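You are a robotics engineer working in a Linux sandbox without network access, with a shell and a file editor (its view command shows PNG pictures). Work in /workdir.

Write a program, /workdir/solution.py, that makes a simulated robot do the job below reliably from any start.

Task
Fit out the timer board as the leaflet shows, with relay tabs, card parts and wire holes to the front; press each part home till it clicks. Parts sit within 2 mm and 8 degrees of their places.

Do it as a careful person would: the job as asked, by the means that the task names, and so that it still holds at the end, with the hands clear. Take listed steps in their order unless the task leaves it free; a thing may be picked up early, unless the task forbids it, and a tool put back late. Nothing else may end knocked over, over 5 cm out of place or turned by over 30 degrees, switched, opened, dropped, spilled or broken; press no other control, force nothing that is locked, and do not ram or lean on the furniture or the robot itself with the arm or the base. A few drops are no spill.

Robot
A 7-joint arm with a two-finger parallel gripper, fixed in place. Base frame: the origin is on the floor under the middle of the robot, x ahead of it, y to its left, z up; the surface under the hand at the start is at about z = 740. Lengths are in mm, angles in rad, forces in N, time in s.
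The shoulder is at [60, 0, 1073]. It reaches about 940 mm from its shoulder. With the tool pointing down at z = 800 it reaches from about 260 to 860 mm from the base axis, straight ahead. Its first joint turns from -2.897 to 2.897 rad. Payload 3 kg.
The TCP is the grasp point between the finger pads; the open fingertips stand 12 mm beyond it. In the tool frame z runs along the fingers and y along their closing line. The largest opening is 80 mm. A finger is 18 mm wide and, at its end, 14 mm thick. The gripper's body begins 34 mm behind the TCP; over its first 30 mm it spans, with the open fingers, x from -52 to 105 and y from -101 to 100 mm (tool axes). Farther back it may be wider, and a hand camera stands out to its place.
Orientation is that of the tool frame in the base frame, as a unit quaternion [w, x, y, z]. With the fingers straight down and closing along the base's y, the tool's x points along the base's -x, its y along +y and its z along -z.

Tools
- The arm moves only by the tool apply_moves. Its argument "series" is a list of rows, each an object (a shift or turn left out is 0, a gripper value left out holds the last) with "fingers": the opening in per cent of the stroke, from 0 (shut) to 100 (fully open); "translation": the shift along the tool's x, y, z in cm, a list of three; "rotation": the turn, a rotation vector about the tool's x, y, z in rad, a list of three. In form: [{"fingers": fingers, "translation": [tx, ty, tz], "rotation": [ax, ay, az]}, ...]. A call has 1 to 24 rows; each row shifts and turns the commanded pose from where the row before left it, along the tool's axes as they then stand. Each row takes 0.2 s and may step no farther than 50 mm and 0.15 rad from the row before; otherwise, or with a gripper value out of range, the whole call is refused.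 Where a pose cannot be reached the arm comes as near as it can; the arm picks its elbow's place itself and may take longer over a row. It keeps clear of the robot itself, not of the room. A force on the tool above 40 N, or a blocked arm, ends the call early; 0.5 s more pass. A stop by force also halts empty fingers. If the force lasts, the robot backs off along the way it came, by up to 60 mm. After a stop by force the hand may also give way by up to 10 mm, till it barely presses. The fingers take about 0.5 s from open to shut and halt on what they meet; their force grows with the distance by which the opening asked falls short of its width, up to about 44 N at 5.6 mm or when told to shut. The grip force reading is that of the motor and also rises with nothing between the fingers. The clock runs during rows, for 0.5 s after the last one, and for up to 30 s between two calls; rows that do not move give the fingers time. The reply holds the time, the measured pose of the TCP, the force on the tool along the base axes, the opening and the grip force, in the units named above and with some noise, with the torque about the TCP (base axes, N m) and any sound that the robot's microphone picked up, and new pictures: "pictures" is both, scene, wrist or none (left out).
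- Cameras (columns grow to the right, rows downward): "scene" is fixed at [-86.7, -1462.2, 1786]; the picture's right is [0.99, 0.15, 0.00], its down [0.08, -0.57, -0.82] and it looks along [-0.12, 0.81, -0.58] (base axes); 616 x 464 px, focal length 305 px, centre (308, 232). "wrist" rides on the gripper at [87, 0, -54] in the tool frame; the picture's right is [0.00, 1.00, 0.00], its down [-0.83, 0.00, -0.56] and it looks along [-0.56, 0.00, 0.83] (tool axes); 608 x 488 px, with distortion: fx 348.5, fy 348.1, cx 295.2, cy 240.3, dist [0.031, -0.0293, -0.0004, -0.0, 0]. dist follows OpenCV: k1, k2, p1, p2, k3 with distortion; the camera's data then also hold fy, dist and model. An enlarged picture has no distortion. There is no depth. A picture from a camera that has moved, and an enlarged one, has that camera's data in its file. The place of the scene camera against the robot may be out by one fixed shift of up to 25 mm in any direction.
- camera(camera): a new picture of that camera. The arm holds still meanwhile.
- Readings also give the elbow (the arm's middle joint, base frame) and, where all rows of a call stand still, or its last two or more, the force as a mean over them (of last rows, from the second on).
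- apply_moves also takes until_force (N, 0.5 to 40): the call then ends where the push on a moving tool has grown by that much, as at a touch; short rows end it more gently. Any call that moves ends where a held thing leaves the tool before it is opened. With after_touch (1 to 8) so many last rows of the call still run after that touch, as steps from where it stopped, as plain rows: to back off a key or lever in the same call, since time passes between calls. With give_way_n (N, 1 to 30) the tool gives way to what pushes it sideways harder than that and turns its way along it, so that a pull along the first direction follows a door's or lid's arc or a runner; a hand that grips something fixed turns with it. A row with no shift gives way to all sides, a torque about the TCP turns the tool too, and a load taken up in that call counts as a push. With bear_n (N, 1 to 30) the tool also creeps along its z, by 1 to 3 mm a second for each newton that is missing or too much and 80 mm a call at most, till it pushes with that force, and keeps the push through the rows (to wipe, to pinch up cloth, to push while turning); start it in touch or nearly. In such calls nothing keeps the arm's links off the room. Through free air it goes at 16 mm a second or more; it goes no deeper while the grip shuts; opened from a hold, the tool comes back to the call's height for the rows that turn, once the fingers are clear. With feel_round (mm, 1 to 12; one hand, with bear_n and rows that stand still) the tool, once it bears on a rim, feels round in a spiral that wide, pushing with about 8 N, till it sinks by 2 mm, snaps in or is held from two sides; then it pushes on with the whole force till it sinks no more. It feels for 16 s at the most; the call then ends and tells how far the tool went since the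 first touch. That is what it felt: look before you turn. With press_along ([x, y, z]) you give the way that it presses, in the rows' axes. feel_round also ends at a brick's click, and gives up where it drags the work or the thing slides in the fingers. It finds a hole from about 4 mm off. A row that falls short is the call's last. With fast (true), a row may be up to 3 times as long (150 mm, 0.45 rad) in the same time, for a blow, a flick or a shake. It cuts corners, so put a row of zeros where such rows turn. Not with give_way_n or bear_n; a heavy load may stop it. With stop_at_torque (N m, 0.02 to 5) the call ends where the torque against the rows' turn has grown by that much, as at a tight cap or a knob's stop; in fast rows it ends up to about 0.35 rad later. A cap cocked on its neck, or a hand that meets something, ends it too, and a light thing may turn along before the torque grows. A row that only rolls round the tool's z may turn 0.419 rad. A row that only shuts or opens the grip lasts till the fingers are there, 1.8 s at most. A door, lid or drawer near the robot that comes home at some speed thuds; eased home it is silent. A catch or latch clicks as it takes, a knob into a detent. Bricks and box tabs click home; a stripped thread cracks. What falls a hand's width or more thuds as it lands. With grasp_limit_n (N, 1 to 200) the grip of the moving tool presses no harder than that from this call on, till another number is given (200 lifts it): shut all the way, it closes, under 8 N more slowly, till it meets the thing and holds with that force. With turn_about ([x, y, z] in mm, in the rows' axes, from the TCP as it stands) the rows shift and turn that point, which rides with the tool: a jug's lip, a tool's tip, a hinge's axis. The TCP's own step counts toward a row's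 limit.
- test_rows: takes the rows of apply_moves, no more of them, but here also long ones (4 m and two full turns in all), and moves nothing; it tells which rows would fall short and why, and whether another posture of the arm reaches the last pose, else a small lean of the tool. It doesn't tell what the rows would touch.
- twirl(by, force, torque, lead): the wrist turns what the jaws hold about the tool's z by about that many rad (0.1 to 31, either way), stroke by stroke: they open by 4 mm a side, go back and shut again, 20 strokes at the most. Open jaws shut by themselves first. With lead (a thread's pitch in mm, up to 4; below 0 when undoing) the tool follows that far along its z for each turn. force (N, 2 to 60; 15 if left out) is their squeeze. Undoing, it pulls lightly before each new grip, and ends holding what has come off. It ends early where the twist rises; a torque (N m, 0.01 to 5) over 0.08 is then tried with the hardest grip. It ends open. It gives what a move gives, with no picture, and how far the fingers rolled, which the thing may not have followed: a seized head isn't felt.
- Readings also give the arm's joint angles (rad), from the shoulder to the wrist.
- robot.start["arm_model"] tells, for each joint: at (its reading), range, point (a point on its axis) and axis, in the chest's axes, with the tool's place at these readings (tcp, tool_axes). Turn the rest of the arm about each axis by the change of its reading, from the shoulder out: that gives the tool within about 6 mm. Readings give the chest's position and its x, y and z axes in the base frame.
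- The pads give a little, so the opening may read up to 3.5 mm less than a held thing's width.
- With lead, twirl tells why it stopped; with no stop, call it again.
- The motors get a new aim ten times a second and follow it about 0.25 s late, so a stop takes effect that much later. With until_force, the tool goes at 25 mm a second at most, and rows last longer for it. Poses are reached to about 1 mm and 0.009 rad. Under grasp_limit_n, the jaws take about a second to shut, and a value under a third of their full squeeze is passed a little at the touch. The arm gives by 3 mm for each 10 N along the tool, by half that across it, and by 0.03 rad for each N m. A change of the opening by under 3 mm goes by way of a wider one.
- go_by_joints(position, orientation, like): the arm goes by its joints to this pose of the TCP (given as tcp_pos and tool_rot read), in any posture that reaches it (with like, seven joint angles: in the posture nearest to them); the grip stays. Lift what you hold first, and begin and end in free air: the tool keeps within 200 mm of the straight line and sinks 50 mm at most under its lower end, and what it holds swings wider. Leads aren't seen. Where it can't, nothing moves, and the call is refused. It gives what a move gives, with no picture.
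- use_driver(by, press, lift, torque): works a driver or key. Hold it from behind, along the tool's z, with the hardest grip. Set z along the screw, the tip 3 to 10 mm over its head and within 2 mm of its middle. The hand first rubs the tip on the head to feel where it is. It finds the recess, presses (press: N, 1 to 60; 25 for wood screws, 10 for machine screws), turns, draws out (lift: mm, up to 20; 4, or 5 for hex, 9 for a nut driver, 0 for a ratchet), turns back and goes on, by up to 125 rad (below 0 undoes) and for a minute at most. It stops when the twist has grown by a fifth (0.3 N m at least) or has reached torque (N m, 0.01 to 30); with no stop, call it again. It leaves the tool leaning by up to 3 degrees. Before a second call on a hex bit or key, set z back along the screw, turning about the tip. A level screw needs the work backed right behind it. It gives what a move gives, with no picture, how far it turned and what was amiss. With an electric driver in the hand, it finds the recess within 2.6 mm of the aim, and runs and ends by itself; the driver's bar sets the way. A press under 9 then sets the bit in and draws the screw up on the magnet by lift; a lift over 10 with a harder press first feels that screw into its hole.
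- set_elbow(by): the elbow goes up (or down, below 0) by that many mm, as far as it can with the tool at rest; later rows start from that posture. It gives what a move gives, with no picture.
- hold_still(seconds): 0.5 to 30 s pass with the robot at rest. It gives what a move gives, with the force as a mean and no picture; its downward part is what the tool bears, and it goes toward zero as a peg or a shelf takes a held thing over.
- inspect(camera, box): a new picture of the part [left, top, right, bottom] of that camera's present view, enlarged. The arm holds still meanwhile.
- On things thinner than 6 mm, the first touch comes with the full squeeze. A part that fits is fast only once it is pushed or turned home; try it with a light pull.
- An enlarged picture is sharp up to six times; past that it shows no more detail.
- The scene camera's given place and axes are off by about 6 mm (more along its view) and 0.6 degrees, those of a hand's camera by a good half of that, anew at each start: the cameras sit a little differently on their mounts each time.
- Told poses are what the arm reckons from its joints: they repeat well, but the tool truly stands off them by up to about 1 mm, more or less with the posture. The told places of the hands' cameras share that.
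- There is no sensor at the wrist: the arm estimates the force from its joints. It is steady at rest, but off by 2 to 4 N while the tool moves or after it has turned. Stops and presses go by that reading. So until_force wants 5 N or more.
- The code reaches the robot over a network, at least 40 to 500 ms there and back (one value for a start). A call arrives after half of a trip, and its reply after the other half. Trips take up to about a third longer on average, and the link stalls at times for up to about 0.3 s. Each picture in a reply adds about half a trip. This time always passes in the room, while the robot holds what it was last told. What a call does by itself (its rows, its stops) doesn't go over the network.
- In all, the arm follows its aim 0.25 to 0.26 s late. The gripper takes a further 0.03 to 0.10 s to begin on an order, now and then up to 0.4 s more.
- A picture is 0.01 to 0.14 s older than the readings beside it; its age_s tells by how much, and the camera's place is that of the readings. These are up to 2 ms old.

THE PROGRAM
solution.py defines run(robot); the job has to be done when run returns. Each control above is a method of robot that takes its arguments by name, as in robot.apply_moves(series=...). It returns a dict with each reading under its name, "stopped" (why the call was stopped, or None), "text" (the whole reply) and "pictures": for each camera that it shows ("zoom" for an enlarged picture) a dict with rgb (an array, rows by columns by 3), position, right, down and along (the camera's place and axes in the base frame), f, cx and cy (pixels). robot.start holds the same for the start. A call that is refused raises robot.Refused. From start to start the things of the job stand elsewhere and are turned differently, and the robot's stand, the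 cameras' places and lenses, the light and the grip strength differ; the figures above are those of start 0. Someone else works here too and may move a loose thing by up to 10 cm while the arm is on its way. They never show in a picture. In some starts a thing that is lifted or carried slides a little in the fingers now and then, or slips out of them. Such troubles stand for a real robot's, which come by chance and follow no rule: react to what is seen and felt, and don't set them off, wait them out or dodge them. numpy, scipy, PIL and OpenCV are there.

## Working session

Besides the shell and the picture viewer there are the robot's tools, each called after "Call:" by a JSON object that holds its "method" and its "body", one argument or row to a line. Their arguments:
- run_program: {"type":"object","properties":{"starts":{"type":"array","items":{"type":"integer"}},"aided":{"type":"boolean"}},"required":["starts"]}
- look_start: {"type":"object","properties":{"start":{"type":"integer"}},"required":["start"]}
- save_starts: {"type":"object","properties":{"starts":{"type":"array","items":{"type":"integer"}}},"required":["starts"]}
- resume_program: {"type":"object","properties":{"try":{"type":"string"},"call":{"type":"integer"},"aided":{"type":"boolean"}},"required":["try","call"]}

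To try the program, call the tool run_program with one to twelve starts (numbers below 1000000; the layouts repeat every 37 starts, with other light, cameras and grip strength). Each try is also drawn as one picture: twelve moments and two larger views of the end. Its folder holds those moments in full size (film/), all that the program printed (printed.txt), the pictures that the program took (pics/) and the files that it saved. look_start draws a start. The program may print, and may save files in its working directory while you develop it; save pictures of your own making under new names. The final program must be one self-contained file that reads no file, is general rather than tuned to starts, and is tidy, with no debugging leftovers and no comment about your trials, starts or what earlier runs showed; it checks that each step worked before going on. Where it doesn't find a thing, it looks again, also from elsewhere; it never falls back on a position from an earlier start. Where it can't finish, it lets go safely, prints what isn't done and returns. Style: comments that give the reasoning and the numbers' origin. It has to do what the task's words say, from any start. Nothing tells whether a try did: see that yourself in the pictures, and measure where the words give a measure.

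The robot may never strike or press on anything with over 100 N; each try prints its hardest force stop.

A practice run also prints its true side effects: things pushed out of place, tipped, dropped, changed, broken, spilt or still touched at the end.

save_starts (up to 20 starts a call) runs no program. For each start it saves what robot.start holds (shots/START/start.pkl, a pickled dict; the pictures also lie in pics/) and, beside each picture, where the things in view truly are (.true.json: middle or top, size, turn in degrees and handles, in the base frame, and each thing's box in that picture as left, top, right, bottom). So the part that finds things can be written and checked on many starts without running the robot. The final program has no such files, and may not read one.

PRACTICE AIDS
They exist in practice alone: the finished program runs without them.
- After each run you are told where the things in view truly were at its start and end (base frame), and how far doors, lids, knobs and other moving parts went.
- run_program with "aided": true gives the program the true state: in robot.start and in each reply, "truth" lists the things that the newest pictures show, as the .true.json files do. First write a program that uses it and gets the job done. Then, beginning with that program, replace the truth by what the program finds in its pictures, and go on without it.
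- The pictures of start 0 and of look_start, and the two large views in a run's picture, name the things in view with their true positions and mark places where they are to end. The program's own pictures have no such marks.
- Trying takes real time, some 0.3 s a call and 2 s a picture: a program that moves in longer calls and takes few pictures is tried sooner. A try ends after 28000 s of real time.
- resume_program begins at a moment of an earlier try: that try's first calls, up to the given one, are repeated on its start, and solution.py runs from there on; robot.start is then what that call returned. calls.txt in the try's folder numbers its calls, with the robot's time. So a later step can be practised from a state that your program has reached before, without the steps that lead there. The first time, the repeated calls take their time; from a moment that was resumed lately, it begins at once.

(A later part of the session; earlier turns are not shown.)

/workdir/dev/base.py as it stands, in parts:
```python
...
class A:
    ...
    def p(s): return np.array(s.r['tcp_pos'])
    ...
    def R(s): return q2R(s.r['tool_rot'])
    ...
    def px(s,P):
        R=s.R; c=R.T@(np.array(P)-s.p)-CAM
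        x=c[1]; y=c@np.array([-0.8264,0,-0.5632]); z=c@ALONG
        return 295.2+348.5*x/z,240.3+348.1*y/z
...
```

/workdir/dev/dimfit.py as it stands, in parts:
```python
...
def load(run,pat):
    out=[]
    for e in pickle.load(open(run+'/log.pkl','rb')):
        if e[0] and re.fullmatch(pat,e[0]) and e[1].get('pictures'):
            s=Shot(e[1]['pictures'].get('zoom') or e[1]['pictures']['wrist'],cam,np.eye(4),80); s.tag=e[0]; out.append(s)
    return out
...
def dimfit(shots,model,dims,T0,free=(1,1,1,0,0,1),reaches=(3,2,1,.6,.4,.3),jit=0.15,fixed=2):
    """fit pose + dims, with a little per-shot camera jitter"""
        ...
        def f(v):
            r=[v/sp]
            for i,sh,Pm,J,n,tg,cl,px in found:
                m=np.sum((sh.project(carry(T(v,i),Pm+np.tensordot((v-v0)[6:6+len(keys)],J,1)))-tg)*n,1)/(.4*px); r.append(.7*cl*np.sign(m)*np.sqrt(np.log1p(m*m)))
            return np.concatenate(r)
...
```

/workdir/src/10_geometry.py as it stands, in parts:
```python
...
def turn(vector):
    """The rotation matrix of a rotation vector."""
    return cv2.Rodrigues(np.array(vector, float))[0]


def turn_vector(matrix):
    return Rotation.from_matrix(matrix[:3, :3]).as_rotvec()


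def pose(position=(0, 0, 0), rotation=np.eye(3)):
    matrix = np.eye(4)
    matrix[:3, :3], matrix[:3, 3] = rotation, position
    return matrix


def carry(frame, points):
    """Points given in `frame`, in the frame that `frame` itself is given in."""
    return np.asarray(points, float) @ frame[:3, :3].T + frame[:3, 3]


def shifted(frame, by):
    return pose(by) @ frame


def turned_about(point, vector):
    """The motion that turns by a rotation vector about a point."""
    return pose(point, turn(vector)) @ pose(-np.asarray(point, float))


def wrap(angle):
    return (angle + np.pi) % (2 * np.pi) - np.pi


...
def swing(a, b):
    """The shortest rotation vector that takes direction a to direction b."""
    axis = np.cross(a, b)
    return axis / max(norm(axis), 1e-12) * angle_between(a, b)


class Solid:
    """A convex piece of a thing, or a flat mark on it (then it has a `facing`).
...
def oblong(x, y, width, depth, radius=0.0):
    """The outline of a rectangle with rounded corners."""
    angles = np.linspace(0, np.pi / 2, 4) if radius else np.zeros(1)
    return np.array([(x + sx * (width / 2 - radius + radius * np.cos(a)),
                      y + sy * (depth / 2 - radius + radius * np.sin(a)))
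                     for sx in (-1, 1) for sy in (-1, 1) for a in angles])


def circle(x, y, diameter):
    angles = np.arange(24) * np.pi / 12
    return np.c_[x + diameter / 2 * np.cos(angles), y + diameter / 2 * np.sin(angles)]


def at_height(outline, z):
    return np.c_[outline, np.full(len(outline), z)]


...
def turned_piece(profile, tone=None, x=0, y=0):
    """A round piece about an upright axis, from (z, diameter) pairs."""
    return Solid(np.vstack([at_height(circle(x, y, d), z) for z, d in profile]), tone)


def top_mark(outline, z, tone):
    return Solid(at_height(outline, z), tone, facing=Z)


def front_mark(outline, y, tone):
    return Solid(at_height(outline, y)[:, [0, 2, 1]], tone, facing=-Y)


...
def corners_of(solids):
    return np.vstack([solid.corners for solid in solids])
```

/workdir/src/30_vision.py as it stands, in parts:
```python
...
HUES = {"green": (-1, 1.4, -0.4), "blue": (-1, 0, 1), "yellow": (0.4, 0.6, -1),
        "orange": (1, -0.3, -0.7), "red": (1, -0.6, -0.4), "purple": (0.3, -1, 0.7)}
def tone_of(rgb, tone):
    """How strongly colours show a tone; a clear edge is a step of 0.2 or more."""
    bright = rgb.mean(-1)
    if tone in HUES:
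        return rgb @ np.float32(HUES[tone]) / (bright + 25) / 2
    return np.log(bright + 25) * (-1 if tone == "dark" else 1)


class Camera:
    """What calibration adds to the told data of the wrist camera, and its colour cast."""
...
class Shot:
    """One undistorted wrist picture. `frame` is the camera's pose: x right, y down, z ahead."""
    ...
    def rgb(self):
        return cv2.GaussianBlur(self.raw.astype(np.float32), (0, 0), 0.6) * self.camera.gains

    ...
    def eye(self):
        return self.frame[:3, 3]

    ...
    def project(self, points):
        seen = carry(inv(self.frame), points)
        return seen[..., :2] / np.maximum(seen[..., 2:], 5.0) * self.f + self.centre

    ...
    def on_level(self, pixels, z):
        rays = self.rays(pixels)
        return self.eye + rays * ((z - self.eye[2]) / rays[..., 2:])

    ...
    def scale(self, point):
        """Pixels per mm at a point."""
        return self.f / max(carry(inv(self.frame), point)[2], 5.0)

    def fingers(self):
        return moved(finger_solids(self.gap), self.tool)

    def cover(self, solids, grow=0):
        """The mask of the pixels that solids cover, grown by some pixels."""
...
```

View /workdir/tmp/a.jpg

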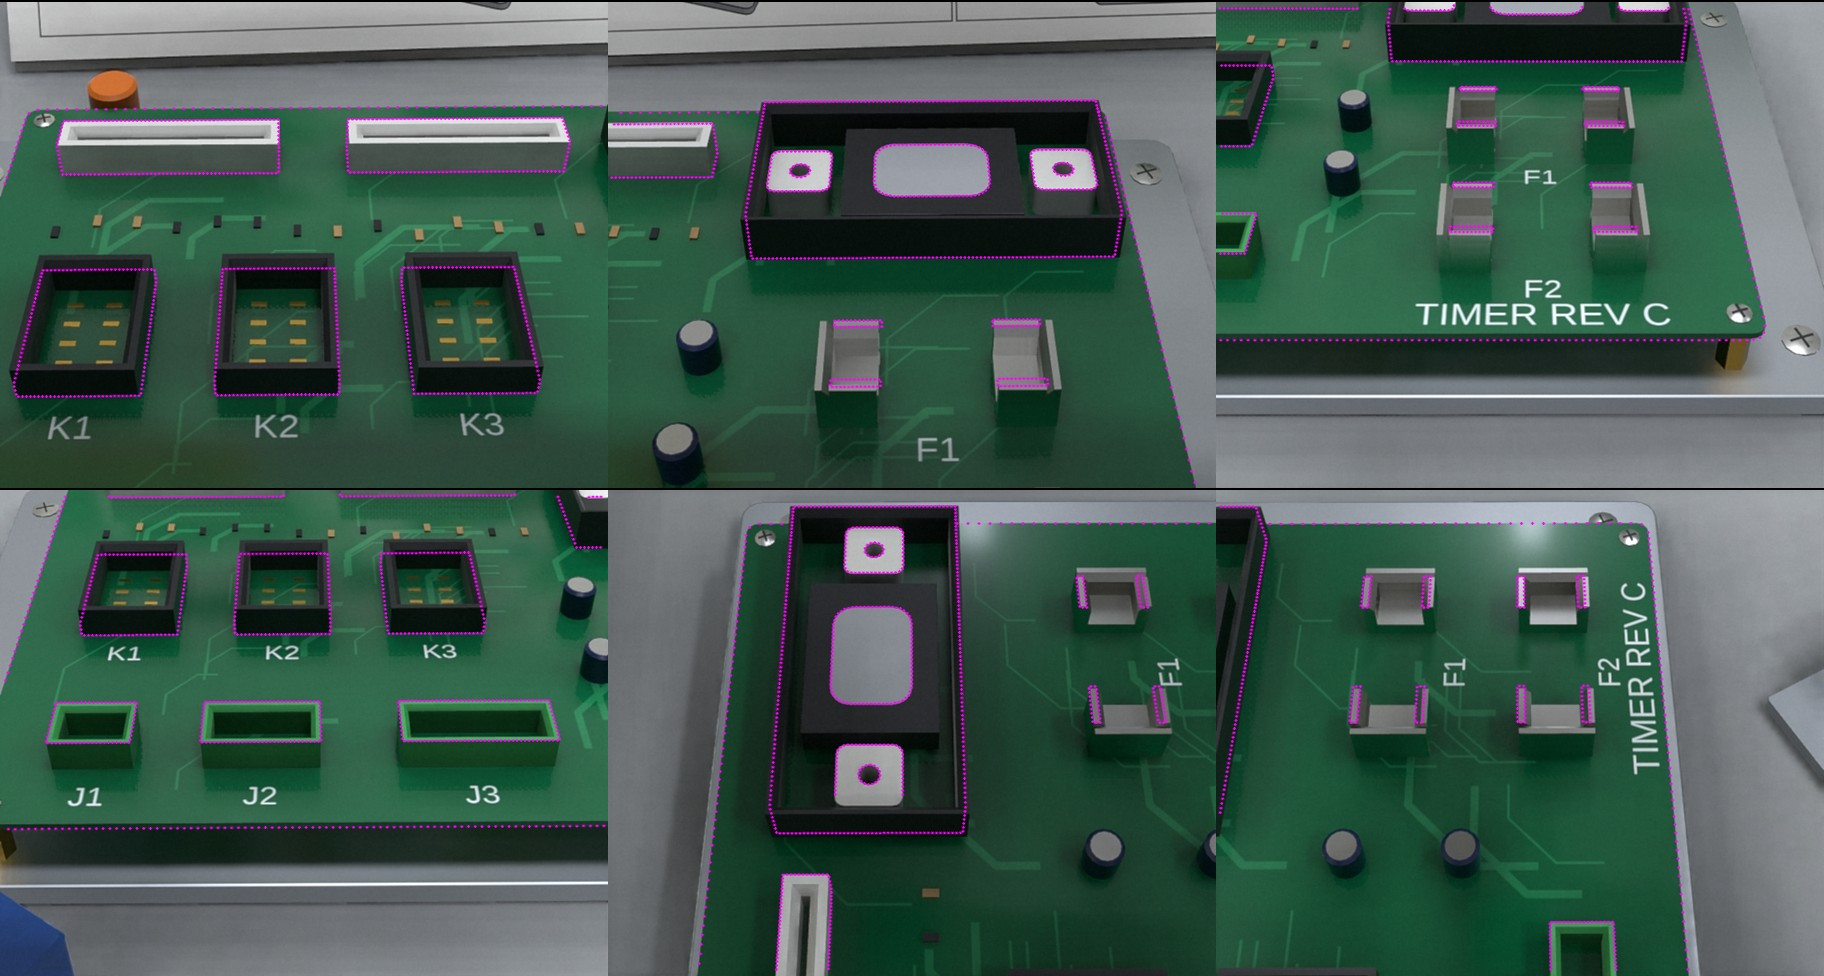

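View /workdir/tmp/c.jpg

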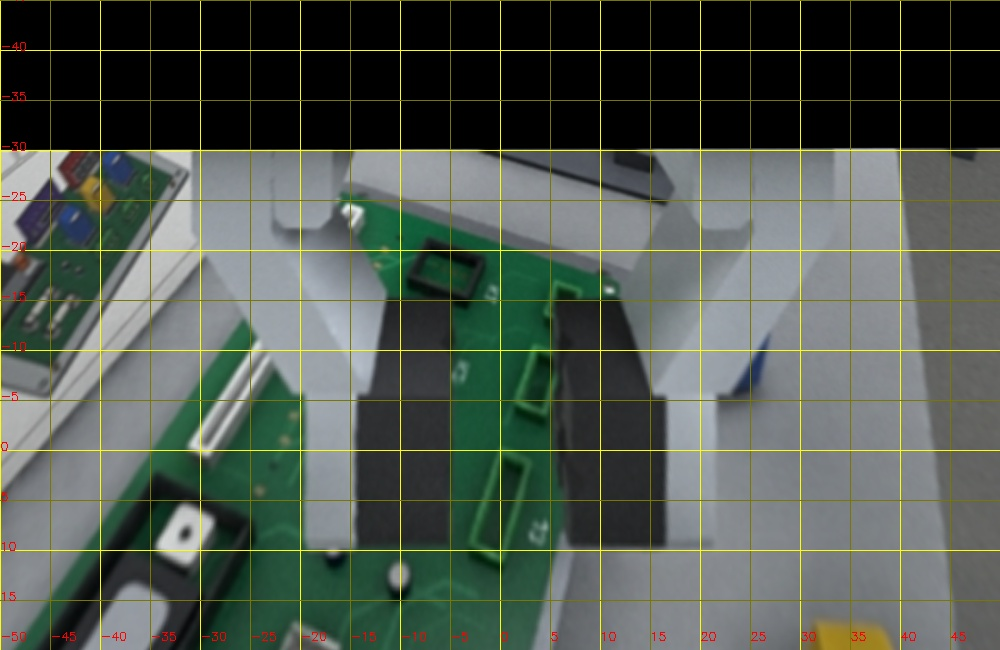

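```bash
cd /workdir; cat > dev/d3.py <<'E'
exec(open('dev/dimfit.py').read())
import json
L=pickle.load(open('runs/006_start0/log.pkl','rb'))
O=[]
for e in L:
    if e[1].get('pictures',{}).get('wrist'):
        s=Shot(e[1]['pictures']['wrist'],cam,None,12); q=e[3]; T=pose(e[2],Rotation.from_quat([*q[1:],q[0]]).as_matrix()); M=inv(T)@s.told
        O.append(np.r_[M[:3,3],turn_vector(M)]); print(e[0],O[-1].round(3),e[1]['finger_gap'])
O=[]
for i in range(37):
    d=pickle.load(open(f'shots/{i}/start.pkl','rb')); s=Shot(d['pictures']['wrist'],cam,None,12); m=d['arm_model']
    T=pose(d['tcp_pos'],np.array(m['tool_axes']).T); M=inv(T)@s.told; O.append(np.r_[M[:3,3],M[:3,2],np.array(m['tcp'])+[0,0,1073]-d['tcp_pos'],s.centre,d['pictures']['wrist']['dist'][:2]])
print(np.mean(O,0).round(4),np.std(O,0).round(4))
import matplotlib
E
./py dev/d3.py 2>&1 | tail -18; cat > tmp/tab.py <<'E'
import json,numpy as np,cv2
im=np.full((700,1700,3),255,np.uint8); px=lambda x,y:(int(850+x*1.8),int(350-y*1.8))
for b in((0,0,230,150),(-235,-16,100,180),(232,-16,100,180)): cv2.rectangle(im,px(b[0]-b[2]/2,b[1]-b[3]/2),px(b[0]+b[2]/2,b[1]+b[3]/2),(0,0,0))
for s in range(37):
    t=json.load(open(f'shots/{s}/pics/000_scene.true.json'))['things']+json.load(open(f'shots/{s}/pics/000_wrist.true.json'))['things']
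    u={(x['name'],tuple(x['centre'])):x for x in t}
    c=[x for x in u.values() if 'red disp' in x['name']][0]; a=np.radians(c['yaw']); R=np.array([[np.cos(a),-np.sin(a)],[np.sin(a),np.cos(a)]])
    o=np.array(c['centre'][:2])-R@[-235,-7]; f=lambda p:R.T@(np.array(p[:2])-o)
    print(s,'base',f([0,0]).round(),[(x['name'][:4],f(x['centre']).round().tolist(),x.get('yaw',0)-c['yaw']) for x in u.values() if x['name'][:4] in('leaf','smal','teal')])
    for x in u.values():
        n=x['name']; col=(0,140,255) if 'pin' in n else (0,160,0) if 'term' in n else (255,0,0) if 'relay' in n else (90,90,90) if 'sink' in n else (0,0,255)
        cv2.circle(im,px(*f(x['centre'])),4,col,-1)
        if 'pin' in n or 'term' in n or 'sink' in n: cv2.putText(im,str(s),px(*f(x['centre'])+[3,0]),0,.35,col)
cv2.imwrite('tmp/a.png',im)
E
./py tmp/tab.py
```

```text
hand4 [ 87.126   0.741 -53.364  -0.468  -0.468   1.519] 12.1
hand5 [ 87.356  -0.414 -53.5    -0.468  -0.47    1.519] 12.1
shut [ 8.7523e+01  1.0000e-02 -5.3577e+01 -4.6600e-01 -4.6700e-01  1.5180e+00] 0.0
board0_0 [ 87.081  -0.477 -53.738  -0.467  -0.466   1.518] 80.0
board1_0 [ 86.838  -0.852 -53.552  -0.468  -0.469   1.517] 80.0
board2_0 [ 86.275  -0.68  -53.768  -0.467  -0.467   1.521] 80.0
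board3_0 [ 87.027  -0.581 -53.318  -0.468  -0.469   1.52 ] 80.0
board4_0 [ 87.238  -0.257 -53.12   -0.468  -0.468   1.519] 80.0
board5_0 [ 87.23    0.274 -53.705  -0.468  -0.467   1.518] 80.0
board6_0 [ 87.      0.848 -53.703  -0.467  -0.468   1.518] 80.0
[ 8.67505e+01 -5.71000e-02 -5.35705e+01 -5.62200e-01 -2.00000e-04
  8.27000e-01  3.51000e-02 -2.70000e-02 -1.89000e-02  2.95200e+02
  2.40300e+02  3.10000e-02 -2.93000e-02] [5.108e-01 4.236e-01 1.917e-01 7.000e-04 8.000e-04 5.000e-04 1.278e-01
 1.154e-01 1.009e-01 0.000e+00 0.000e+00 0.000e+00 0.000e+00]
Traceback (most recent call last):
  File "/workdir/dev/d3.py", line 14, in <module>
    import matplotlib
ModuleNotFoundError: No module named 'matplotlib'
0 base [ -50. -607.] [('leaf', [74.0, 223.0], 3.0)]
1 base [ -50. -707.] []
2 base [ -50. -707.] []
3 base [ -50. -658.] [('smal', [364.0, -67.0], 91.0)]
4 base [-150. -607.] [('leaf', [-25.0, 231.0], -1.0)]
5 base [-100. -708.] [('leaf', [-44.0, 214.0], 6.0)]
6 base [-149. -757.] []
7 base [ 150. -657.] []
8 base [-150. -657.] []
9 base [-150. -658.] []
10 base [-100. -607.] [('leaf', [16.0, 237.0], 2.0)]
11 base [   0. -757.] []
12 base [-200. -607.] []
13 base [-200. -707.] []
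14 base [-150. -607.] [('leaf', [12.0, 243.0], 1.0)]
15 base [-150. -707.] []
16 base [   0. -607.] [('smal', [349.0, -68.0], 89.0), ('teal', [583.0, -78.0], 45.0)]
17 base [ 150. -658.] [('smal', [362.0, -54.0], 94.0), ('leaf', [25.0, 242.0], 0.0)]
18 base [-200. -657.] []
19 base [-100. -708.] []
20 base [-100. -708.] []
21 base [  -0. -707.] []
22 base [-100. -708.] []
23 base [-200. -657.] [('leaf', [-0.0, 238.0], 0.0)]
24 base [ -50. -707.] [('smal', [346.0, -61.0], 97.0)]
25 base [ -50. -607.] [('leaf', [-3.0, 235.0], -2.0)]
26 base [  -0. -658.] [('smal', [355.0, -93.0], 88.0)]
27 base [ -50. -658.] []
28 base [-150. -658.] []
29 base [-100. -607.] []
30 base [-150. -658.] []
31 base [ -50. -658.] []
32 base [-100. -757.] []
33 base [-150. -707.] []
34 base [-100. -757.] []
35 base [-100. -657.] [('leaf', [33.0, 214.0], -2.0)]
36 base [  99. -607.] [('smal', [336.0, -32.0], 93.0), ('teal', [582.0, -78.0], 45.0)]
```

View /workdir/tmp/a.png

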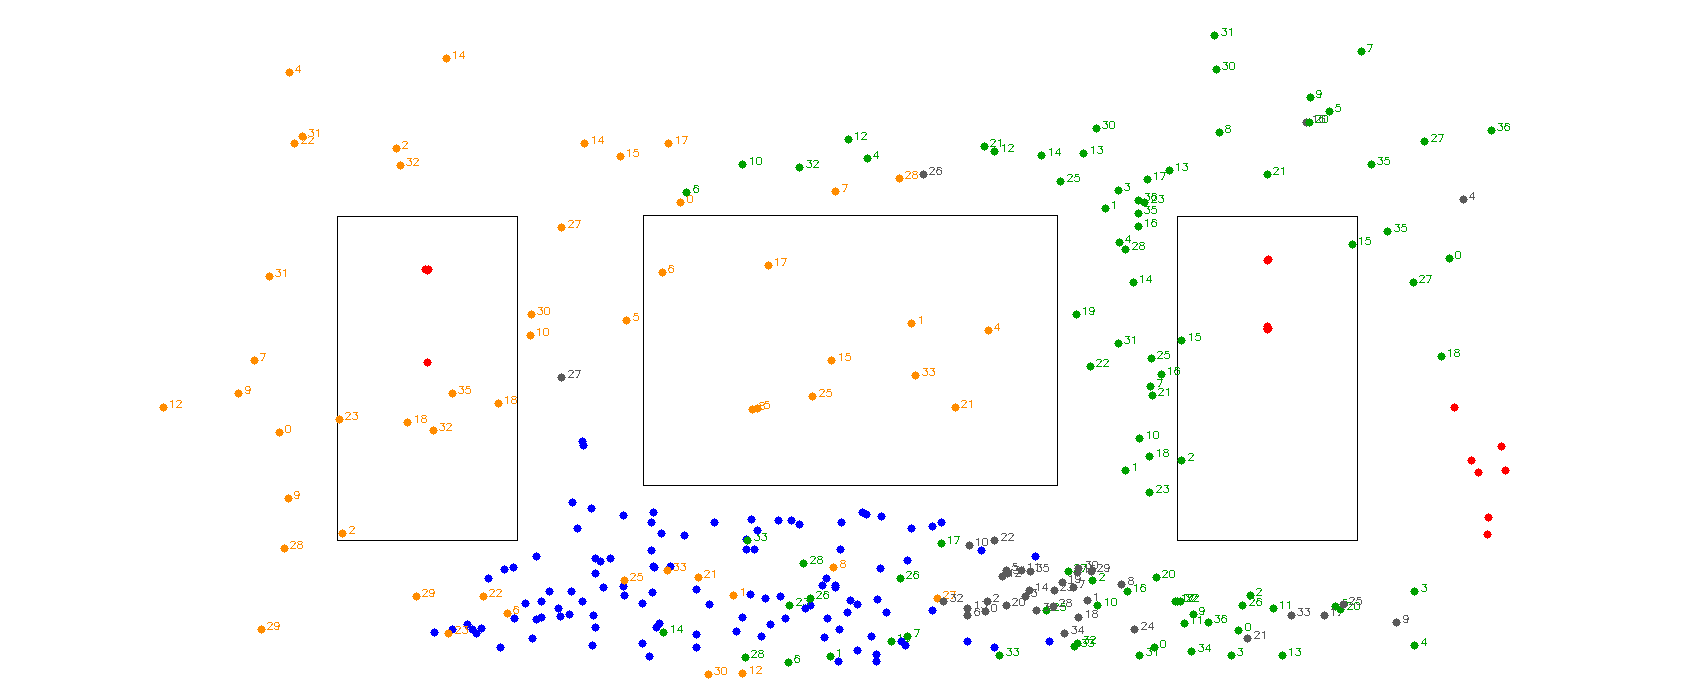

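```bash
cd /workdir; cat > dev/d3.py <<'E'
exec(open('dev/dimfit.py').read())
np.set_printoptions(suppress=True,linewidth=160)
L=pickle.load(open('runs/006_start0/log.pkl','rb'))
m=pickle.load(open('shots/0/start.pkl','rb'))['arm_model']
def fk(q):
    T=np.eye(4)
    for a,p,d in zip(m['axis'],m['point'],np.array(q)-m['at']): T=T@turned_about(p,np.array(a)*d)
    return pose((0,0,1073))@T@pose(m['tcp'],np.array(m['tool_axes']).T)
last=None
for e in L:
    if 'joint angles' in e[1]: last=e[1]
    p=e[1].get('pictures',{}); p=p.get('wrist') or p.get('zoom')
    if p and not e[0].startswith('hs') and (e[0][0]=='h' or e[0][:2] in('b0','b1','b2','b6','sh')):
        s=Shot(p,cam,None,12); q=e[3]; T=pose(e[2],Rotation.from_quat([*q[1:],q[0]]).as_matrix()); M=inv(T)@s.told; F=fk(last['joint angles'])
        print(e[0],'cam-tcp',(M[:3,3]-[86.9,0,-53.6]).round(2),'base',(T[:3,:3]@(M[:3,3]-[86.9,0,-53.6])).round(2),'cam-fk',((inv(F)@s.told)[:3,3]-[86.9,0,-53.6]).round(2),'tcp-fk',(inv(F)@T)[:3,3].round(2),turn_vector(inv(F)@T).round(4))
E
./py dev/d3.py
```

```text
hand0 cam-tcp [ 0.54 -0.14 -0.02] base [-0.56  0.08  0.02] cam-fk [ 0.75 -0.7   0.25] tcp-fk [ 0.3  -0.32  0.41] [-0.0016  0.0016 -0.0018]
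hand1 cam-tcp [ 0.36 -0.28  0.01] base [-0.43 -0.1  -0.12] cam-fk [ 0.2   0.02 -0.32] tcp-fk [-0.17  0.45 -0.35] [-0.0002 -0.0002 -0.0015]
hand2 cam-tcp [0.09 0.82 0.12] base [-0.79  0.21 -0.12] cam-fk [ 0.14  0.5  -0.37] tcp-fk [ 0.05 -0.18 -0.48] [-0.0009  0.     -0.001 ]
hand3 cam-tcp [0.23 0.74 0.24] base [-0.8  -0.01 -0.13] cam-fk [-0.06  0.36 -0.06] tcp-fk [-0.3  -0.41 -0.31] [ 0.0002 -0.0002  0.0002]
hand4 cam-tcp [0.23 0.74 0.24] base [-0.8  -0.01 -0.13] cam-fk [ 0.01  0.27 -0.12] tcp-fk [-0.19 -0.47 -0.31] [ 0.0006  0.0006 -0.0004]
hand5 cam-tcp [ 0.46 -0.41  0.1 ] base [-0.55 -0.14 -0.25] cam-fk [ 0.55 -0.88 -0.34] tcp-fk [ 0.19 -0.33 -0.29] [-0.0015  0.0016 -0.0007]
shut cam-tcp [0.62 0.01 0.02] base [-0.62  0.01 -0.02] cam-fk [-0.19  0.05 -0.42] tcp-fk [-1.    0.07 -0.75] [-0.0006 -0.0036 -0.    ]
b0_0 cam-tcp [ 0.18 -0.58 -0.14] base [-0.22 -0.58  0.08] cam-fk [ 0.04 -0.11 -0.23] tcp-fk [-0.25  0.53 -0.27] [-0.0003 -0.002  -0.0005]
b0_1 cam-tcp [ 0.3  -0.34 -0.28] base [-0.37 -0.34  0.18] cam-fk [ 0.19  0.23 -0.26] tcp-fk [-0.09  0.73  0.04] [-0.0012  0.0002 -0.0011]
b0_2 cam-tcp [ 0.43 -0.35 -0.34] base [-0.51 -0.35  0.2 ] cam-fk [ 0.19 -0.58 -0.14] tcp-fk [-0.26 -0.33  0.16] [ 0.0001 -0.0004  0.0011]
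b0_3 cam-tcp [ 0.56 -0.52 -0.08] base [-0.56 -0.52 -0.1 ] cam-fk [-0.15 -0.15 -0.58] tcp-fk [-0.81  0.27 -0.66] [ 0.0005 -0.0018  0.0008]
b1_0 cam-tcp [-0.47  0.14 -0.06] base [ 0.43 -0.24  0.06] cam-fk [-0.18 -0.04  0.57] tcp-fk [ 0.39 -0.27  0.78] [0.0005 0.0018 0.0008]
b1_1 cam-tcp [-0.06 -0.75  0.16] base [-0.5  -0.57 -0.16] cam-fk [ 0.67 -0.18  0.43] tcp-fk [0.77 0.68 0.33] [ 0.001   0.0007 -0.0018]
b1_2 cam-tcp [-0.18 -0.81  0.23] base [-0.45 -0.69 -0.23] cam-fk [-0.58 -1.01  0.07] tcp-fk [-0.34 -0.22 -0.07] [0.0002 0.0011 0.    ]
b1_3 cam-tcp [ 0.32 -0.76  0.03] base [-0.77 -0.3  -0.03] cam-fk [ 0.14 -0.53 -0.54] tcp-fk [-0.18  0.27 -0.58] [-0.0001 -0.0001 -0.0003]
b2_0 cam-tcp [-0.62 -0.68 -0.17] base [-0.68 -0.63  0.17] cam-fk [-0.55 -0.95  0.49] tcp-fk [ 0.03 -0.3   0.59] [ 0.0024 -0.0008 -0.0011]
b2_1 cam-tcp [-0.64 -0.86 -0.36] base [-0.85 -0.65  0.35] cam-fk [-0.8  -0.5  -0.69] tcp-fk [-0.2   0.29 -0.41] [-0.0009 -0.0008  0.0013]
b2_2 cam-tcp [-0.82 -0.78 -0.08] base [-0.78 -0.82  0.08] cam-fk [-0.85 -0.92  0.1 ] tcp-fk [-0.09 -0.26  0.08] [ 0.0003 -0.0011  0.0012]
b2_3 cam-tcp [-0.42 -0.72  0.02] base [-0.72 -0.42 -0.02] cam-fk [-0.72 -0.3  -0.47] tcp-fk [-0.32  0.35 -0.53] [-0.0009 -0.0004  0.0014]
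b6_0 cam-tcp [ 0.1   0.95 -0.1 ] base [-0.95 -0.1   0.1 ] cam-fk [-0.24  1.06  0.23] tcp-fk [-0.38  0.16  0.27] [-0.0016 -0.0007  0.0004]
b6_1 cam-tcp [0.28 0.83 0.13] base [-0.83 -0.28 -0.12] cam-fk [1.15 1.67 0.86] tcp-fk [0.89 0.9  0.75] [-0.0021  0.0002  0.0007]
b6_2 cam-tcp [-0.1   0.75 -0.2 ] base [-0.75  0.1   0.2 ] cam-fk [-0.38  0.93  0.4 ] tcp-fk [-0.33  0.38  0.51] [-0.0028 -0.0011 -0.0006]
b6_3 cam-tcp [ 0.    0.45 -0.1 ] base [-0.45  0.    0.1 ] cam-fk [ 0.39  0.05 -0.2 ] tcp-fk [ 0.38 -0.52 -0.12] [ 0.0013 -0.0003  0.0006]
```

```bash
cd /workdir; cat > src/20_models.py <<'E'
# ---------------------------------------------------------------------------------------------
# Shapes of the kit and the hand, measured from calibrated close-up pictures.
# The board's frame: origin on the bench under its middle, x to the right, y to the back, z up.
# A part's frame: origin in the middle of its foot, z up, its front towards -y.
# ---------------------------------------------------------------------------------------------
BOARD_TOP, RIM = 20.6, 28.6             # heights of the board's face and of its sockets' rims
SINK_AT = (70, 42)
CARD_SLOTS = ((-76, 54), (-8, 54))
FUSE_CLIPS = ((70, -14), (70, -50))
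RELAY_SOCKETS = ((-88, 0), (-50, 0), (-12, 0))
BLOCK_SOCKETS = ((-90, -54), (-54, -54), (-8, -54))
POLE = 7.62                             # pitch of a terminal block's poles
RACK_AT, TRAY_AT = (-235, -15.5), (232, -15.5)   # the two plates screwed down beside the board


def board_solids():
    x, y = SINK_AT
    solids = [box(0, 0, 230, 150, BOARD_TOP - 1.6, BOARD_TOP, "green", radius=3)]
    solids += [box(*slot, 51.5, 9, BOARD_TOP, 29.6, "light") for slot in CARD_SLOTS]
    solids += [box(*socket, 23.5, 29.6, BOARD_TOP, RIM, "dark") for socket in RELAY_SOCKETS]
    for poles, socket in enumerate(BLOCK_SOCKETS, 2):
        size = (poles * POLE + 2.3, 12.3)
        solids += [box(*socket, *size, BOARD_TOP, RIM), top_mark(oblong(*socket, *size), RIM, "light")]
    solids += [top_mark(oblong(x, y, 26, 18, 4.5), 28.9, "light"), box(x, y, 40, 30, BOARD_TOP, RIM)]
    for side in (-1, 1):
        solids += [top_mark(oblong(x + 30 * side, y, 14, 14, 2), RIM + 0.1, "light"),
                   top_mark(circle(x + 30 * side, y, 4.5), RIM + 0.1, "dark"),
                   box(x + 30 * side, y, 14, 14, BOARD_TOP, RIM),
                   box(x, y + 20 * side, 82, 2, BOARD_TOP, 33.6),
                   box(x + 40 * side, y, 2, 42, BOARD_TOP, 33.6)]
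        solids += [box(cx + 15.8 * side, cy, 11.5, 15.5, BOARD_TOP, 32) for cx, cy in FUSE_CLIPS]
    solids += [turned_piece([(BOARD_TOP, 8), (31, 8)], x=24, y=cy) for cy in (-6, -30)]
    return solids


BOARD = board_solids()
FIXTURES = [box(0, 0, 260, 160, 0, 6),                                       # the board's base plate
            box(*RACK_AT, 100, 180, 0, 5), box(*TRAY_AT, 100, 180, 0, 5),
            box(RACK_AT[0], -72.5, 61, 20, 5, 19)]                           # empty pin holder
FIXTURES += [box(RACK_AT[0], y, 52, 10, 5, 14) for y in (-3.5, 46.5)]        # card nests
FIXTURES += [box(TRAY_AT[0] + dx, y, 12, 17, 5, 17) for dx in (-16, 16) for y in (11.5, 49.5)]
FIXTURES += [box(TRAY_AT[0] + dx, y, width, 13, 5, 13)                       # empty block nests
             for dx, y, width in ((-23, -36, 19), (21, -36, 26), (0, -80, 34))]

# The leaflet is a 420 mm wide sheet that leans back from its foot edge, where its frame lies.
LEAFLET = Solid([(x, y + dy, z) for x in (-210, 210) for y, z in ((0, 1.5), (190, 265))
                 for dy in (0, 3)], "light")


class Kind:
    """A kind of part. `body` is the (width, depth, foot, top) of the piece that is gripped."""

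    def __init__(self, name, hue, solids, body, round_about=None, two_way=False):
        self.name, self.hue, self.solids, self.body = name, hue, solids, body
        self.round_about, self.two_way = round_about, two_way
        self.corners = corners_of([solid for solid in solids if solid.opaque])
        self.middle = np.array([0, 0, (body[2] + body[3]) / 2])


def relay_kind(hue):
    return Kind(f"{hue} relay", hue, [box(0, 0, 21.5, 28, 8, 40, hue, radius=1.5, bevel=0.8),
                                      box(0, 0, 18, 24, 0, 8),
                                      box(0, -9.3, 12, 6, 40, 41.2, "not " + hue, radius=1.2)],
                (21.5, 28, 8, 40))


def block_kind(name, poles):
    width = poles * POLE
    solids = [box(0, 0, width, 13, 8, 23, "green", bevel=0.5), box(0, 0, width - 2.2, 7.6, 0.4, 8, "green")]
    for x in (np.arange(poles) - (poles - 1) / 2) * POLE:
        solids += [top_mark(circle(x, 2, 4.7), 23.2, "not green"),           # screw
                   front_mark(oblong(x, 14.7, 4.5, 6.1), -6.55, "not green")]  # wire hole
    return Kind(f"{name} terminal block", "green", solids, (width, 13, 8, 23))


def card_kind(name, hue, parts):
    """`parts` is the box that the card's components fill."""
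    return Kind(f"{hue} {name} card", hue, [box(0, 0, 56, 1.6, 9.3, 50, hue),
                                            box(0, 0, 44, 1.6, 0, 9.3), parts], (56, 1.6, 38, 50))


def sink_kind():
    solids = [box(0, 0, 76, 36, 0, 3.8, radius=1.5), top_mark(oblong(0, 0, 76, 36, 1.5), 3.8, "any"),
              box(0, 0, 36, 36, 3.8, 25.9)]
    solids += [top_mark(circle(x, 0, 5.3), 3.8, "dark") for x in (-30, 30)]
    solids += [top_mark(oblong(0, 4.28 * fin, 36, 1.7), 26, "light") for fin in range(-4, 5)]
    return Kind("heat sink", None, solids, (36, 36, 4, 26), two_way=True)


def fuse_kind():
    def barrel(left, right, diameter, tone):
        rings = [at_height(circle(0, 5.15, diameter), x)[:, [2, 0, 1]] for x in (left, right)]
        return Solid(np.vstack(rings), tone)
    return Kind("fuse", None, [barrel(-10, 10, 9.8, "light"), barrel(-19, -10, 10.3, "any"),
                               barrel(10, 19, 10.3, "any")], (20, 9.8, 0.25, 10.05),
                round_about=X, two_way=True)


SINK, FUSE = sink_kind(), fuse_kind()
PIN = Kind("push pin", "orange", [turned_piece([(11, 13), (22, 13), (23, 11)], "orange"),
                                  turned_piece([(0, 2), (2.2, 4), (11, 4)], "orange")],
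           (13, 13, 11, 23), round_about=Z)
RED_CARD = card_kind("display", "red", box(0, -3.3, 38, 5, 12, 28))
PURPLE_CARD = card_kind("logic", "purple", box(0, -2.3, 44, 3, 12, 26))
BLUE_RELAY, YELLOW_RELAY = relay_kind("blue"), relay_kind("yellow")
BLOCKS = [block_kind("short", 2), block_kind("medium", 3), block_kind("long", 4)]

# The leaflet's steps 2 to 7, in order: each part with the place of its foot when it is home.
STEPS = [(SINK, (*SINK_AT, RIM))]
STEPS += [(PIN, (SINK_AT[0] + dx, SINK_AT[1], RIM + 4 - 11)) for dx in (-30, 30)]
STEPS += [(kind, (*slot, BOARD_TOP)) for kind, slot in zip((RED_CARD, PURPLE_CARD), CARD_SLOTS)]
STEPS += [(FUSE, (*clips, 26)) for clips in FUSE_CLIPS]
STEPS += [(kind, (*socket, BOARD_TOP))
          for kind, socket in zip((BLUE_RELAY, YELLOW_RELAY, BLUE_RELAY), RELAY_SOCKETS)]
STEPS += [(kind, (*socket, BOARD_TOP)) for kind, socket in zip(BLOCKS, BLOCK_SOCKETS)]

# The wrist camera on the tool, from the robot's description; calibration finds the rest.
CAMERA_ON_TOOL = pose((86.8, 0, -53.6), turn(-0.5972 * Y) @ turn(np.pi / 2 * Z))
FINGERTIP = 12.0


def finger_solids(gap):
    """The fingers in the tool's frame, a little oversize: a 15 mm pad, and a shank that flares."""
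    def piece(side, levels):
        return Solid([(x, side * (gap / 2 + y), z) for z, inner, outer, half in levels
                      for y in (inner, outer) for x in (-half, half)])
    return [piece(side, levels) for side in (-1, 1) for levels in (
        [(11.5, -0.5, 15.5, 9.6), (-7, -0.5, 15.5, 9.6)],
        [(-5, 3, 17, 10), (-22, 8, 27, 12), (-60, 8, 27, 12)])]
E
python3 - <<'E'
s=open('/workdir/src/30_vision.py').read()
s=s.replace('''    bright = rgb.mean(-1)
    if tone in HUES:''','''    if tone.startswith("not "):
        return -tone_of(rgb, tone[4:])
    bright = rgb.mean(-1)
    if tone in HUES:''')
s+='''

def level_view(shot, image, grid, z):
    """An image of a shot as a map of the level z. `grid` is (frame, xs, ys): its cells' places."""
    frame, xs, ys = grid
    points = carry(frame, np.stack(np.broadcast_arrays(xs[None], ys[:, None], z), -1))
    pixels = np.float32(shot.project(points))
    return cv2.remap(image, pixels[..., 0], pixels[..., 1], cv2.INTER_LINEAR)


def match_outlines(shots, masks, levels, grid, headings, blur=1.0, count=1):
    """Search a whole map for a flat-lying thing by the directions of its edges.

    `levels` maps heights to the thing's outlines there, and `masks` tell which pixels of each shot
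    count. Returns the best places as (score, pose); a perfect match scores about 1.
    """
    frame, xs, ys = grid
    cell, fields = xs[1] - xs[0], {}
    for z in levels:
        field, weight = 0, 0
        for shot, mask in zip(shots, masks):
            light = tone_of(shot.rgb, "light")
            finer = shot.scale(carry(frame, (xs.mean(), ys.mean(), z))) * cell
            if finer > 1.5:
                light = cv2.GaussianBlur(light, (0, 0), 0.4 * finer)
            light = level_view(shot, light, grid, z)
            valid = cv2.erode(level_view(shot, np.float32(mask), grid, z), np.ones((3, 3))) > 0.99
            slope = cv2.Sobel(light, -1, 1, 0) + 1j * cv2.Sobel(light, -1, 0, 1)
            # Squaring doubles the angle, so it doesn't matter which side of an edge is brighter.
            field = field + valid * slope ** 2 / (abs(slope) ** 2 + 0.06)
            weight = weight + valid
        field = field / np.maximum(weight, 1)
        fields[z] = cv2.GaussianBlur(np.float32(np.dstack([field.real, field.imag])), (0, 0), blur)
    radius = int(max(norm(o, axis=1).max() for group in levels.values() for o in group) / cell) + 2
    best, best_heading = np.full((len(ys), len(xs)), -1.0), np.zeros((len(ys), len(xs)))
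    for heading in headings:
        score, length = 0, 0
        for z, outlines in levels.items():
            pattern = np.zeros((2 * radius + 1, 2 * radius + 1), complex)
            for outline in outlines:
                ring = outline[cv2.convexHull(np.float32(outline), returnPoints=False)[:, 0]]
                ring = (ring @ (1, 1j)) * np.exp(1j * heading) / cell
                for a, b in zip(ring, np.roll(ring, -1)):
                    pieces = int(abs(b - a)) + 1
                    spots = a + (b - a) * (np.arange(pieces) + 0.5) / pieces + (radius + 0.5) * (1 + 1j)
                    np.add.at(pattern, (spots.imag.astype(int), spots.real.astype(int)),
                              -(b - a) ** 2 / abs(b - a) / pieces)
                    length += abs(b - a)
            for layer, part in enumerate((pattern.real, pattern.imag)):
                score = score + cv2.filter2D(fields[z][..., layer], -1, np.float32(part),
                                             borderType=cv2.BORDER_CONSTANT)
        better = score / length > best
        best[better], best_heading[better] = (score / length)[better], heading
    places = []
    for _ in range(count):
        row, column = np.unravel_index(best.argmax(), best.shape)
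        places.append((best[row, column],
                       frame @ pose((xs[column], ys[row], 0), turn(best_heading[row, column] * Z))))
        best[np.hypot(xs[None] - xs[column], ys[:, None] - ys[row]) < radius * cell] = -1
    return places


def grid_around(frame, width, depth, cell):
    return (frame, np.arange(-width / 2, width / 2 + cell, cell),
            np.arange(-depth / 2, depth / 2 + cell, cell))


def flat_outlines(solids):
    """The top outlines of a model's marked pieces, by height (to the nearest 2 mm or so)."""
    levels = {}
    for solid in solids:
        if solid.tone:
            top = solid.corners[:, 2].max()
            z = next((z for z in levels if abs(z - top) < 2), top)
            levels.setdefault(z, []).append(solid.corners[:, :2])
    return levels


def heading_of(frame):
    """The direction of a frame's x axis about the vertical."""
    return np.arctan2(frame[1, 0], frame[0, 0])
'''
open('/workdir/src/30_vision.py','w').write(s)
E
cat > src/40_arm.py <<'E'
# ---------------------------------------------------------------------------------------------
# The arm
# ---------------------------------------------------------------------------------------------
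TOOL_DOWN = np.diag([-1.0, 1.0, -1.0])
OPEN = 80.0


class Trouble(Exception):
    """A step didn't work; whoever catches this looks again and retries."""


def tool_rotation(heading, pitch=0.0):
    """Fingers down, the camera looking towards `heading`; pitch > 0 turns its gaze downward."""
    return turn(heading * Z) @ TOOL_DOWN @ turn(pitch * Y)


def heading_and_lean(tool):
    """A tool's pose as the turn of its last joint's sense (unwrapped) and a lean from upright."""
    lean = swing(-Z, tool[:3, 2])
    heading = heading_of(turn(-lean) @ tool[:3, :3] @ TOOL_DOWN)
    # The last joint allows -2.08 to 3.65 rad from the arm's own direction: 0.79 is the middle.
    middle = np.arctan2(tool[1, 3], tool[0, 3]) + 0.79
    return middle + wrap(heading - middle), lean


class Arm:
    """Moves the tool to poses in the base frame and keeps the latest readings."""

    def __init__(self, robot):
        self.robot, self.camera = robot, Camera()
        self.model = robot.start["arm_model"]
        self.chest = np.array(robot.start["chest position"])
        self.range = np.array(self.model["range"])
        self.offset, self.sounds, self.opening = np.zeros(3), "", OPEN
        self.take(robot.start)
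        self.aim = self.tool

    def take(self, reply):
        """Note a reply. The tool's pose is kept consistent with the told place of the camera."""
        if "tcp_pos" in reply:
            self.reply, self.gap = reply, reply["finger_gap"]
            w, *vector = reply["tool_rot"]
            self.told = pose(reply["tcp_pos"], Rotation.from_quat([*vector, w]).as_matrix())
        self.sounds += str(reply.get("sound") or "")
        pictures = reply.get("pictures") or {}
        picture = pictures.get("zoom") or pictures.get("wrist")
        if picture:
            self.shot = Shot(picture, self.camera, None, self.gap)
            self.shot.tool = self.shot.told @ inv(CAMERA_ON_TOOL)
            self.offset = self.shot.tool[:3, 3] - self.told[:3, 3]
            self.told[:3, :3] = self.shot.tool[:3, :3]
        return reply

    @property
    def tool(self):
        return shifted(self.told, self.offset)

    @property
    def force(self):
        return np.array(self.reply.get("mean force", self.reply["force"]), float)

    # -- kinematics

    def forward(self, joints):
        """The tool's pose at some joint angles, and the Jacobian (mm and rad) there."""
        frame, axes, points = pose(self.chest), [], []
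        for axis, point, angle in zip(self.model["axis"], self.model["point"], joints - self.model["at"]):
            axes.append(frame[:3, :3] @ axis)
            points.append(carry(frame, point))
            frame = frame @ turned_about(point, angle * np.array(axis))
        tool = frame @ pose(self.model["tcp"], np.transpose(self.model["tool_axes"]))
        return tool, np.c_[np.cross(axes, tool[:3, 3] - np.array(points)), axes].T

    def posture(self, tool):
        """Joint angles for a pose, with the elbow up and clear of all limits; None if there are none."""
        direction = np.arctan2(tool[1, 3], tool[0, 3])
        joints = np.array([direction, 0.4, 0, 2.0, 0, 0.7, direction - heading_and_lean(tool)[0]])
        low, high = self.range.T + np.array([[0.06], [-0.06]])
        low[3] = 0.62                   # a straighter elbow is too near the end of the arm's reach
        weights = np.array([1, 1, 1, 300, 300, 300])
        for _ in range(40):
            joints = joints.clip(low, high)
            now, jacobian = self.forward(joints)
            miss = weights * np.r_[tool[:3, 3] - now[:3, 3], turn_vector(tool @ inv(now))]
            if norm(miss) < 1:
                return joints if abs(joints[2]) < 1.0 else None
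            jacobian = weights[:, None] * jacobian * (1, 1, 0.5, 1, 1, 1, 1)
            step = jacobian.T @ np.linalg.solve(jacobian @ jacobian.T + 100 * np.eye(6), miss)
            joints = joints + step * (1, 1, 0.5, 1, 1, 1, 1) / max(1, abs(step).max() / 0.4)
        return None

    # -- motion

    def follow(self, path, opening=None, rest=0, picture=False, **options):
        """Send a list of poses as rows. Returns why the motion stopped early, or None."""
        if opening is not None:
            self.opening = float(np.clip(opening, 0, OPEN))
        path = list(path) + [path[-1] if len(path) else self.aim] * rest
        while path:
            batch, path, rows = path[:24], path[24:], []
            for before, after in zip([self.aim] + batch, batch):
                step = inv(before) @ after
                rows.append({"translation": (step[:3, 3] / 10).tolist(),
                             "rotation": turn_vector(step).tolist(), "fingers": self.opening / OPEN * 100})
            pictures = "wrist" if picture and not path else "none"
            reply = self.take(self.robot.apply_moves(series=rows, pictures=pictures, **options))
            self.aim = batch[-1]
            if reply["stopped"] or "out of reach" in reply["text"] or "bear_n" in options:
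                self.aim = self.tool
                return reply["stopped"] or ("out of reach" if "out of reach" in reply["text"] else None)
        return None

    @staticmethod
    def line(start, end, step=45.0):
        """Poses from start to end, the last joint turning the way that its range allows."""
        (heading, lean), (end_heading, end_lean) = heading_and_lean(start), heading_and_lean(end)
        shift = end[:3, 3] - start[:3, 3]
        count = int(max(norm(shift) / step, np.hypot(end_heading - heading, norm(end_lean - lean)) / 0.125)) + 1
        return [pose(start[:3, 3] + shift * s,
                     turn(lean + (end_lean - lean) * s) @ tool_rotation(heading + (end_heading - heading) * s))
                for s in np.arange(1, count + 1) / count]

    def go(self, *targets, step=45.0, rest=1, **options):
        """Move freely through some poses; anything that stops the arm on the way is trouble."""
        # Joint friction leaves the tool about 0.5 mm off its aim: meet the reading half way.
        drift = self.tool @ inv(self.aim)
        self.aim = pose((self.aim[:3, 3] + self.tool[:3, 3]) / 2,
                        turn(turn_vector(drift) / 2) @ self.aim[:3, :3])
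        path = []
        for target in targets:
            path += self.line(path[-1] if path else self.aim, target, step)
        stopped = self.follow(path, rest=rest, **options)
        if stopped:
            raise Trouble(f"the arm stopped on its way ({stopped})")

    def shift(self, by, step=45.0, **options):
        """Move by a vector from the present aim. Returns why it stopped early, or None."""
        count = int(norm(by) / step) + 1
        return self.follow([shifted(self.aim, np.array(by) * k / count) for k in range(1, count + 1)],
                           **options)

    def settle(self, target, within=0.3):
        """Work off what friction leaves of the way to a pose."""
        for _ in range(4):
            miss, twist = target[:3, 3] - self.tool[:3, 3], turn_vector(target @ inv(self.tool))
            if norm(miss) < within and norm(twist) < 0.008:
                return
            twist = twist * (0.7 if norm(twist) > 0.006 else 0)
            self.follow(self.line(self.aim, pose(self.aim[:3, 3] + miss, turn(twist) @ self.aim[:3, :3])))

    # -- pictures

    def look(self):
        self.take(self.robot.camera(camera="wrist"))
        return self.shot

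    def zoom(self, point, span):
        """An enlarged picture, about `span` mm high, round a point."""
        seen = carry(inv(self.tool @ CAMERA_ON_TOOL @ self.camera.mount), point)
        lens = self.robot.start["pictures"]["wrist"]
        size = np.array(lens["rgb"].shape[1::-1])
        half = size / 2 * np.clip(span * lens["f"] / seen[2] / size[1], 1 / 6, 0.95)
        middle = np.clip(seen[:2] / seen[2] * lens["f"] + (lens["cx"], lens["cy"]), half, size - half)
        corners = [int(v) for v in (*(middle - half), *(middle + half))]
        self.take(self.robot.inspect(camera="wrist", box=corners))
        return self.shot


def viewing_pose(point, heading, pitch, distance):
    """The tool pose that has a point in the middle of the picture, at a distance."""
    rotation = tool_rotation(heading, pitch)
    return pose(point - rotation @ carry(CAMERA_ON_TOOL, distance * Z), rotation)
E
cat > dev/t1.py <<'E'
import pickle,json,time
for f in ('10_geometry','20_models','30_vision','40_arm'): exec(open(f'src/{f}.py').read())
print(CAMERA_ON_TOOL.round(4))
class R: pass
def true_board(s):
    t=json.load(open(f'shots/{s}/pics/000_scene.true.json'))['things']+json.load(open(f'shots/{s}/pics/000_wrist.true.json'))['things']
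    c=[x for x in t if 'red disp' in x['name']][0]; return pose((*c['centre'][:2],740),turn(Z*np.radians(c['yaw'])))@pose((235,7,0))
for s in range(37):
    r=R(); r.start=pickle.load(open(f'shots/{s}/start.pkl','rb')); a=Arm(r); sh=a.shot; t=time.time()
    green=cv2.dilate(np.uint8(tone_of(sh.rgb,'green')>0.12),np.ones((13,13)))>0
    mask=green&~sh.cover(sh.fingers(),8)
    c=sh.on_level(sh.centre,765); c[2]=740; az=np.arctan2(c[1],c[0])
    P=match_outlines([sh],[mask],flat_outlines(BOARD),grid_around(pose(c),900,900,2.5),az-np.pi/2+np.radians(np.arange(-80,81,3)),1.0,2)
    D=inv(true_board(s))@P[0][1]
    print(s,round(P[0][0],2),round(P[1][0],2),D[:2,3].round(),np.degrees(heading_of(D)).round(),round(time.time()-t,1))
for r_ in (820,850,880,910,940,970):
    print(r_,[a.posture(pose((r_,0,758),tool_rotation(0,-p))) is not None for p in (0,.15,.3,.45,.6,.75)])
E
./py dev/t1.py
```

```text
[[  0.      -0.8269  -0.5623  86.8   ]
 [  1.       0.       0.       0.    ]
 [  0.      -0.5623   0.8269 -53.6   ]
 [  0.       0.       0.       1.    ]]
0 0.53 0.14 [-2.  0.] 1.0 2.1
1 0.41 0.11 [ 5. -6.] -1.0 2.1
2 0.61 0.15 [ 1. -1.] -1.0 1.9
3 0.12 0.11 [ 1. -2.] 1.0 1.8
4 0.54 0.19 [2. 4.] 0.0 2.1
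5 0.49 0.13 [ -9. -11.] 1.0 2.3
6 0.38 0.09 [-6. -5.] -0.0 2.3
7 0.49 0.13 [1. 0.] 1.0 1.7
8 0.44 0.11 [-5. -4.] -1.0 1.7
9 0.47 0.16 [-1. -1.] 1.0 2.0
10 0.55 0.14 [0. 2.] 1.0 2.0
11 0.12 0.11 [590. -47.] 48.0 2.0
12 0.37 0.1 [-7. -7.] 0.0 2.0
13 0.32 0.12 [ 1. -0.] 1.0 2.0
14 0.53 0.14 [-2. -5.] 1.0 2.0
15 0.55 0.16 [-7. -4.] -1.0 2.0
16 0.12 0.09 [599. -82.] 12.0 2.1
17 0.45 0.09 [-0. -3.] -0.0 2.1
18 0.43 0.12 [ -7. -10.] -1.0 2.1
19 0.14 0.09 [585. -40.] -126.0 2.0
20 0.11 0.09 [598. -44.] -111.0 1.9
21 0.56 0.11 [  3. -10.] 0.0 1.9
22 0.36 0.14 [-9. -4.] 1.0 2.0
23 0.53 0.15 [-4. -5.] -1.0 2.2
24 0.15 0.1 [622. -66.] -128.0 2.2
25 0.58 0.16 [ 1. -1.] -1.0 2.1
26 0.38 0.19 [-2.  3.] 0.0 2.1
27 0.58 0.17 [2. 3.] -2.0 2.1
28 0.4 0.14 [ -9. -11.] 0.0 1.9
29 0.49 0.14 [ 0. -4.] 2.0 1.9
30 0.49 0.19 [-4. -4.] 1.0 2.1
31 0.48 0.15 [-6. -7.] 0.0 2.0
32 0.53 0.16 [-2. -2.] -1.0 1.9
33 0.54 0.11 [ 1. -5.] -1.0 2.0
34 0.11 0.09 [575. -66.] 38.0 1.7
35 0.52 0.15 [-5. -4.] 1.0 1.8
36 0.16 0.15 [199. 163.] 0.0 2.1
820 [True, True, True, True, True, True]
850 [True, True, True, True, True, True]
880 [False, True, True, True, True, True]
910 [False, False, False, True, True, True]
940 [False, False, False, False, True, True]
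970 [False, False, False, False, False, False]
```

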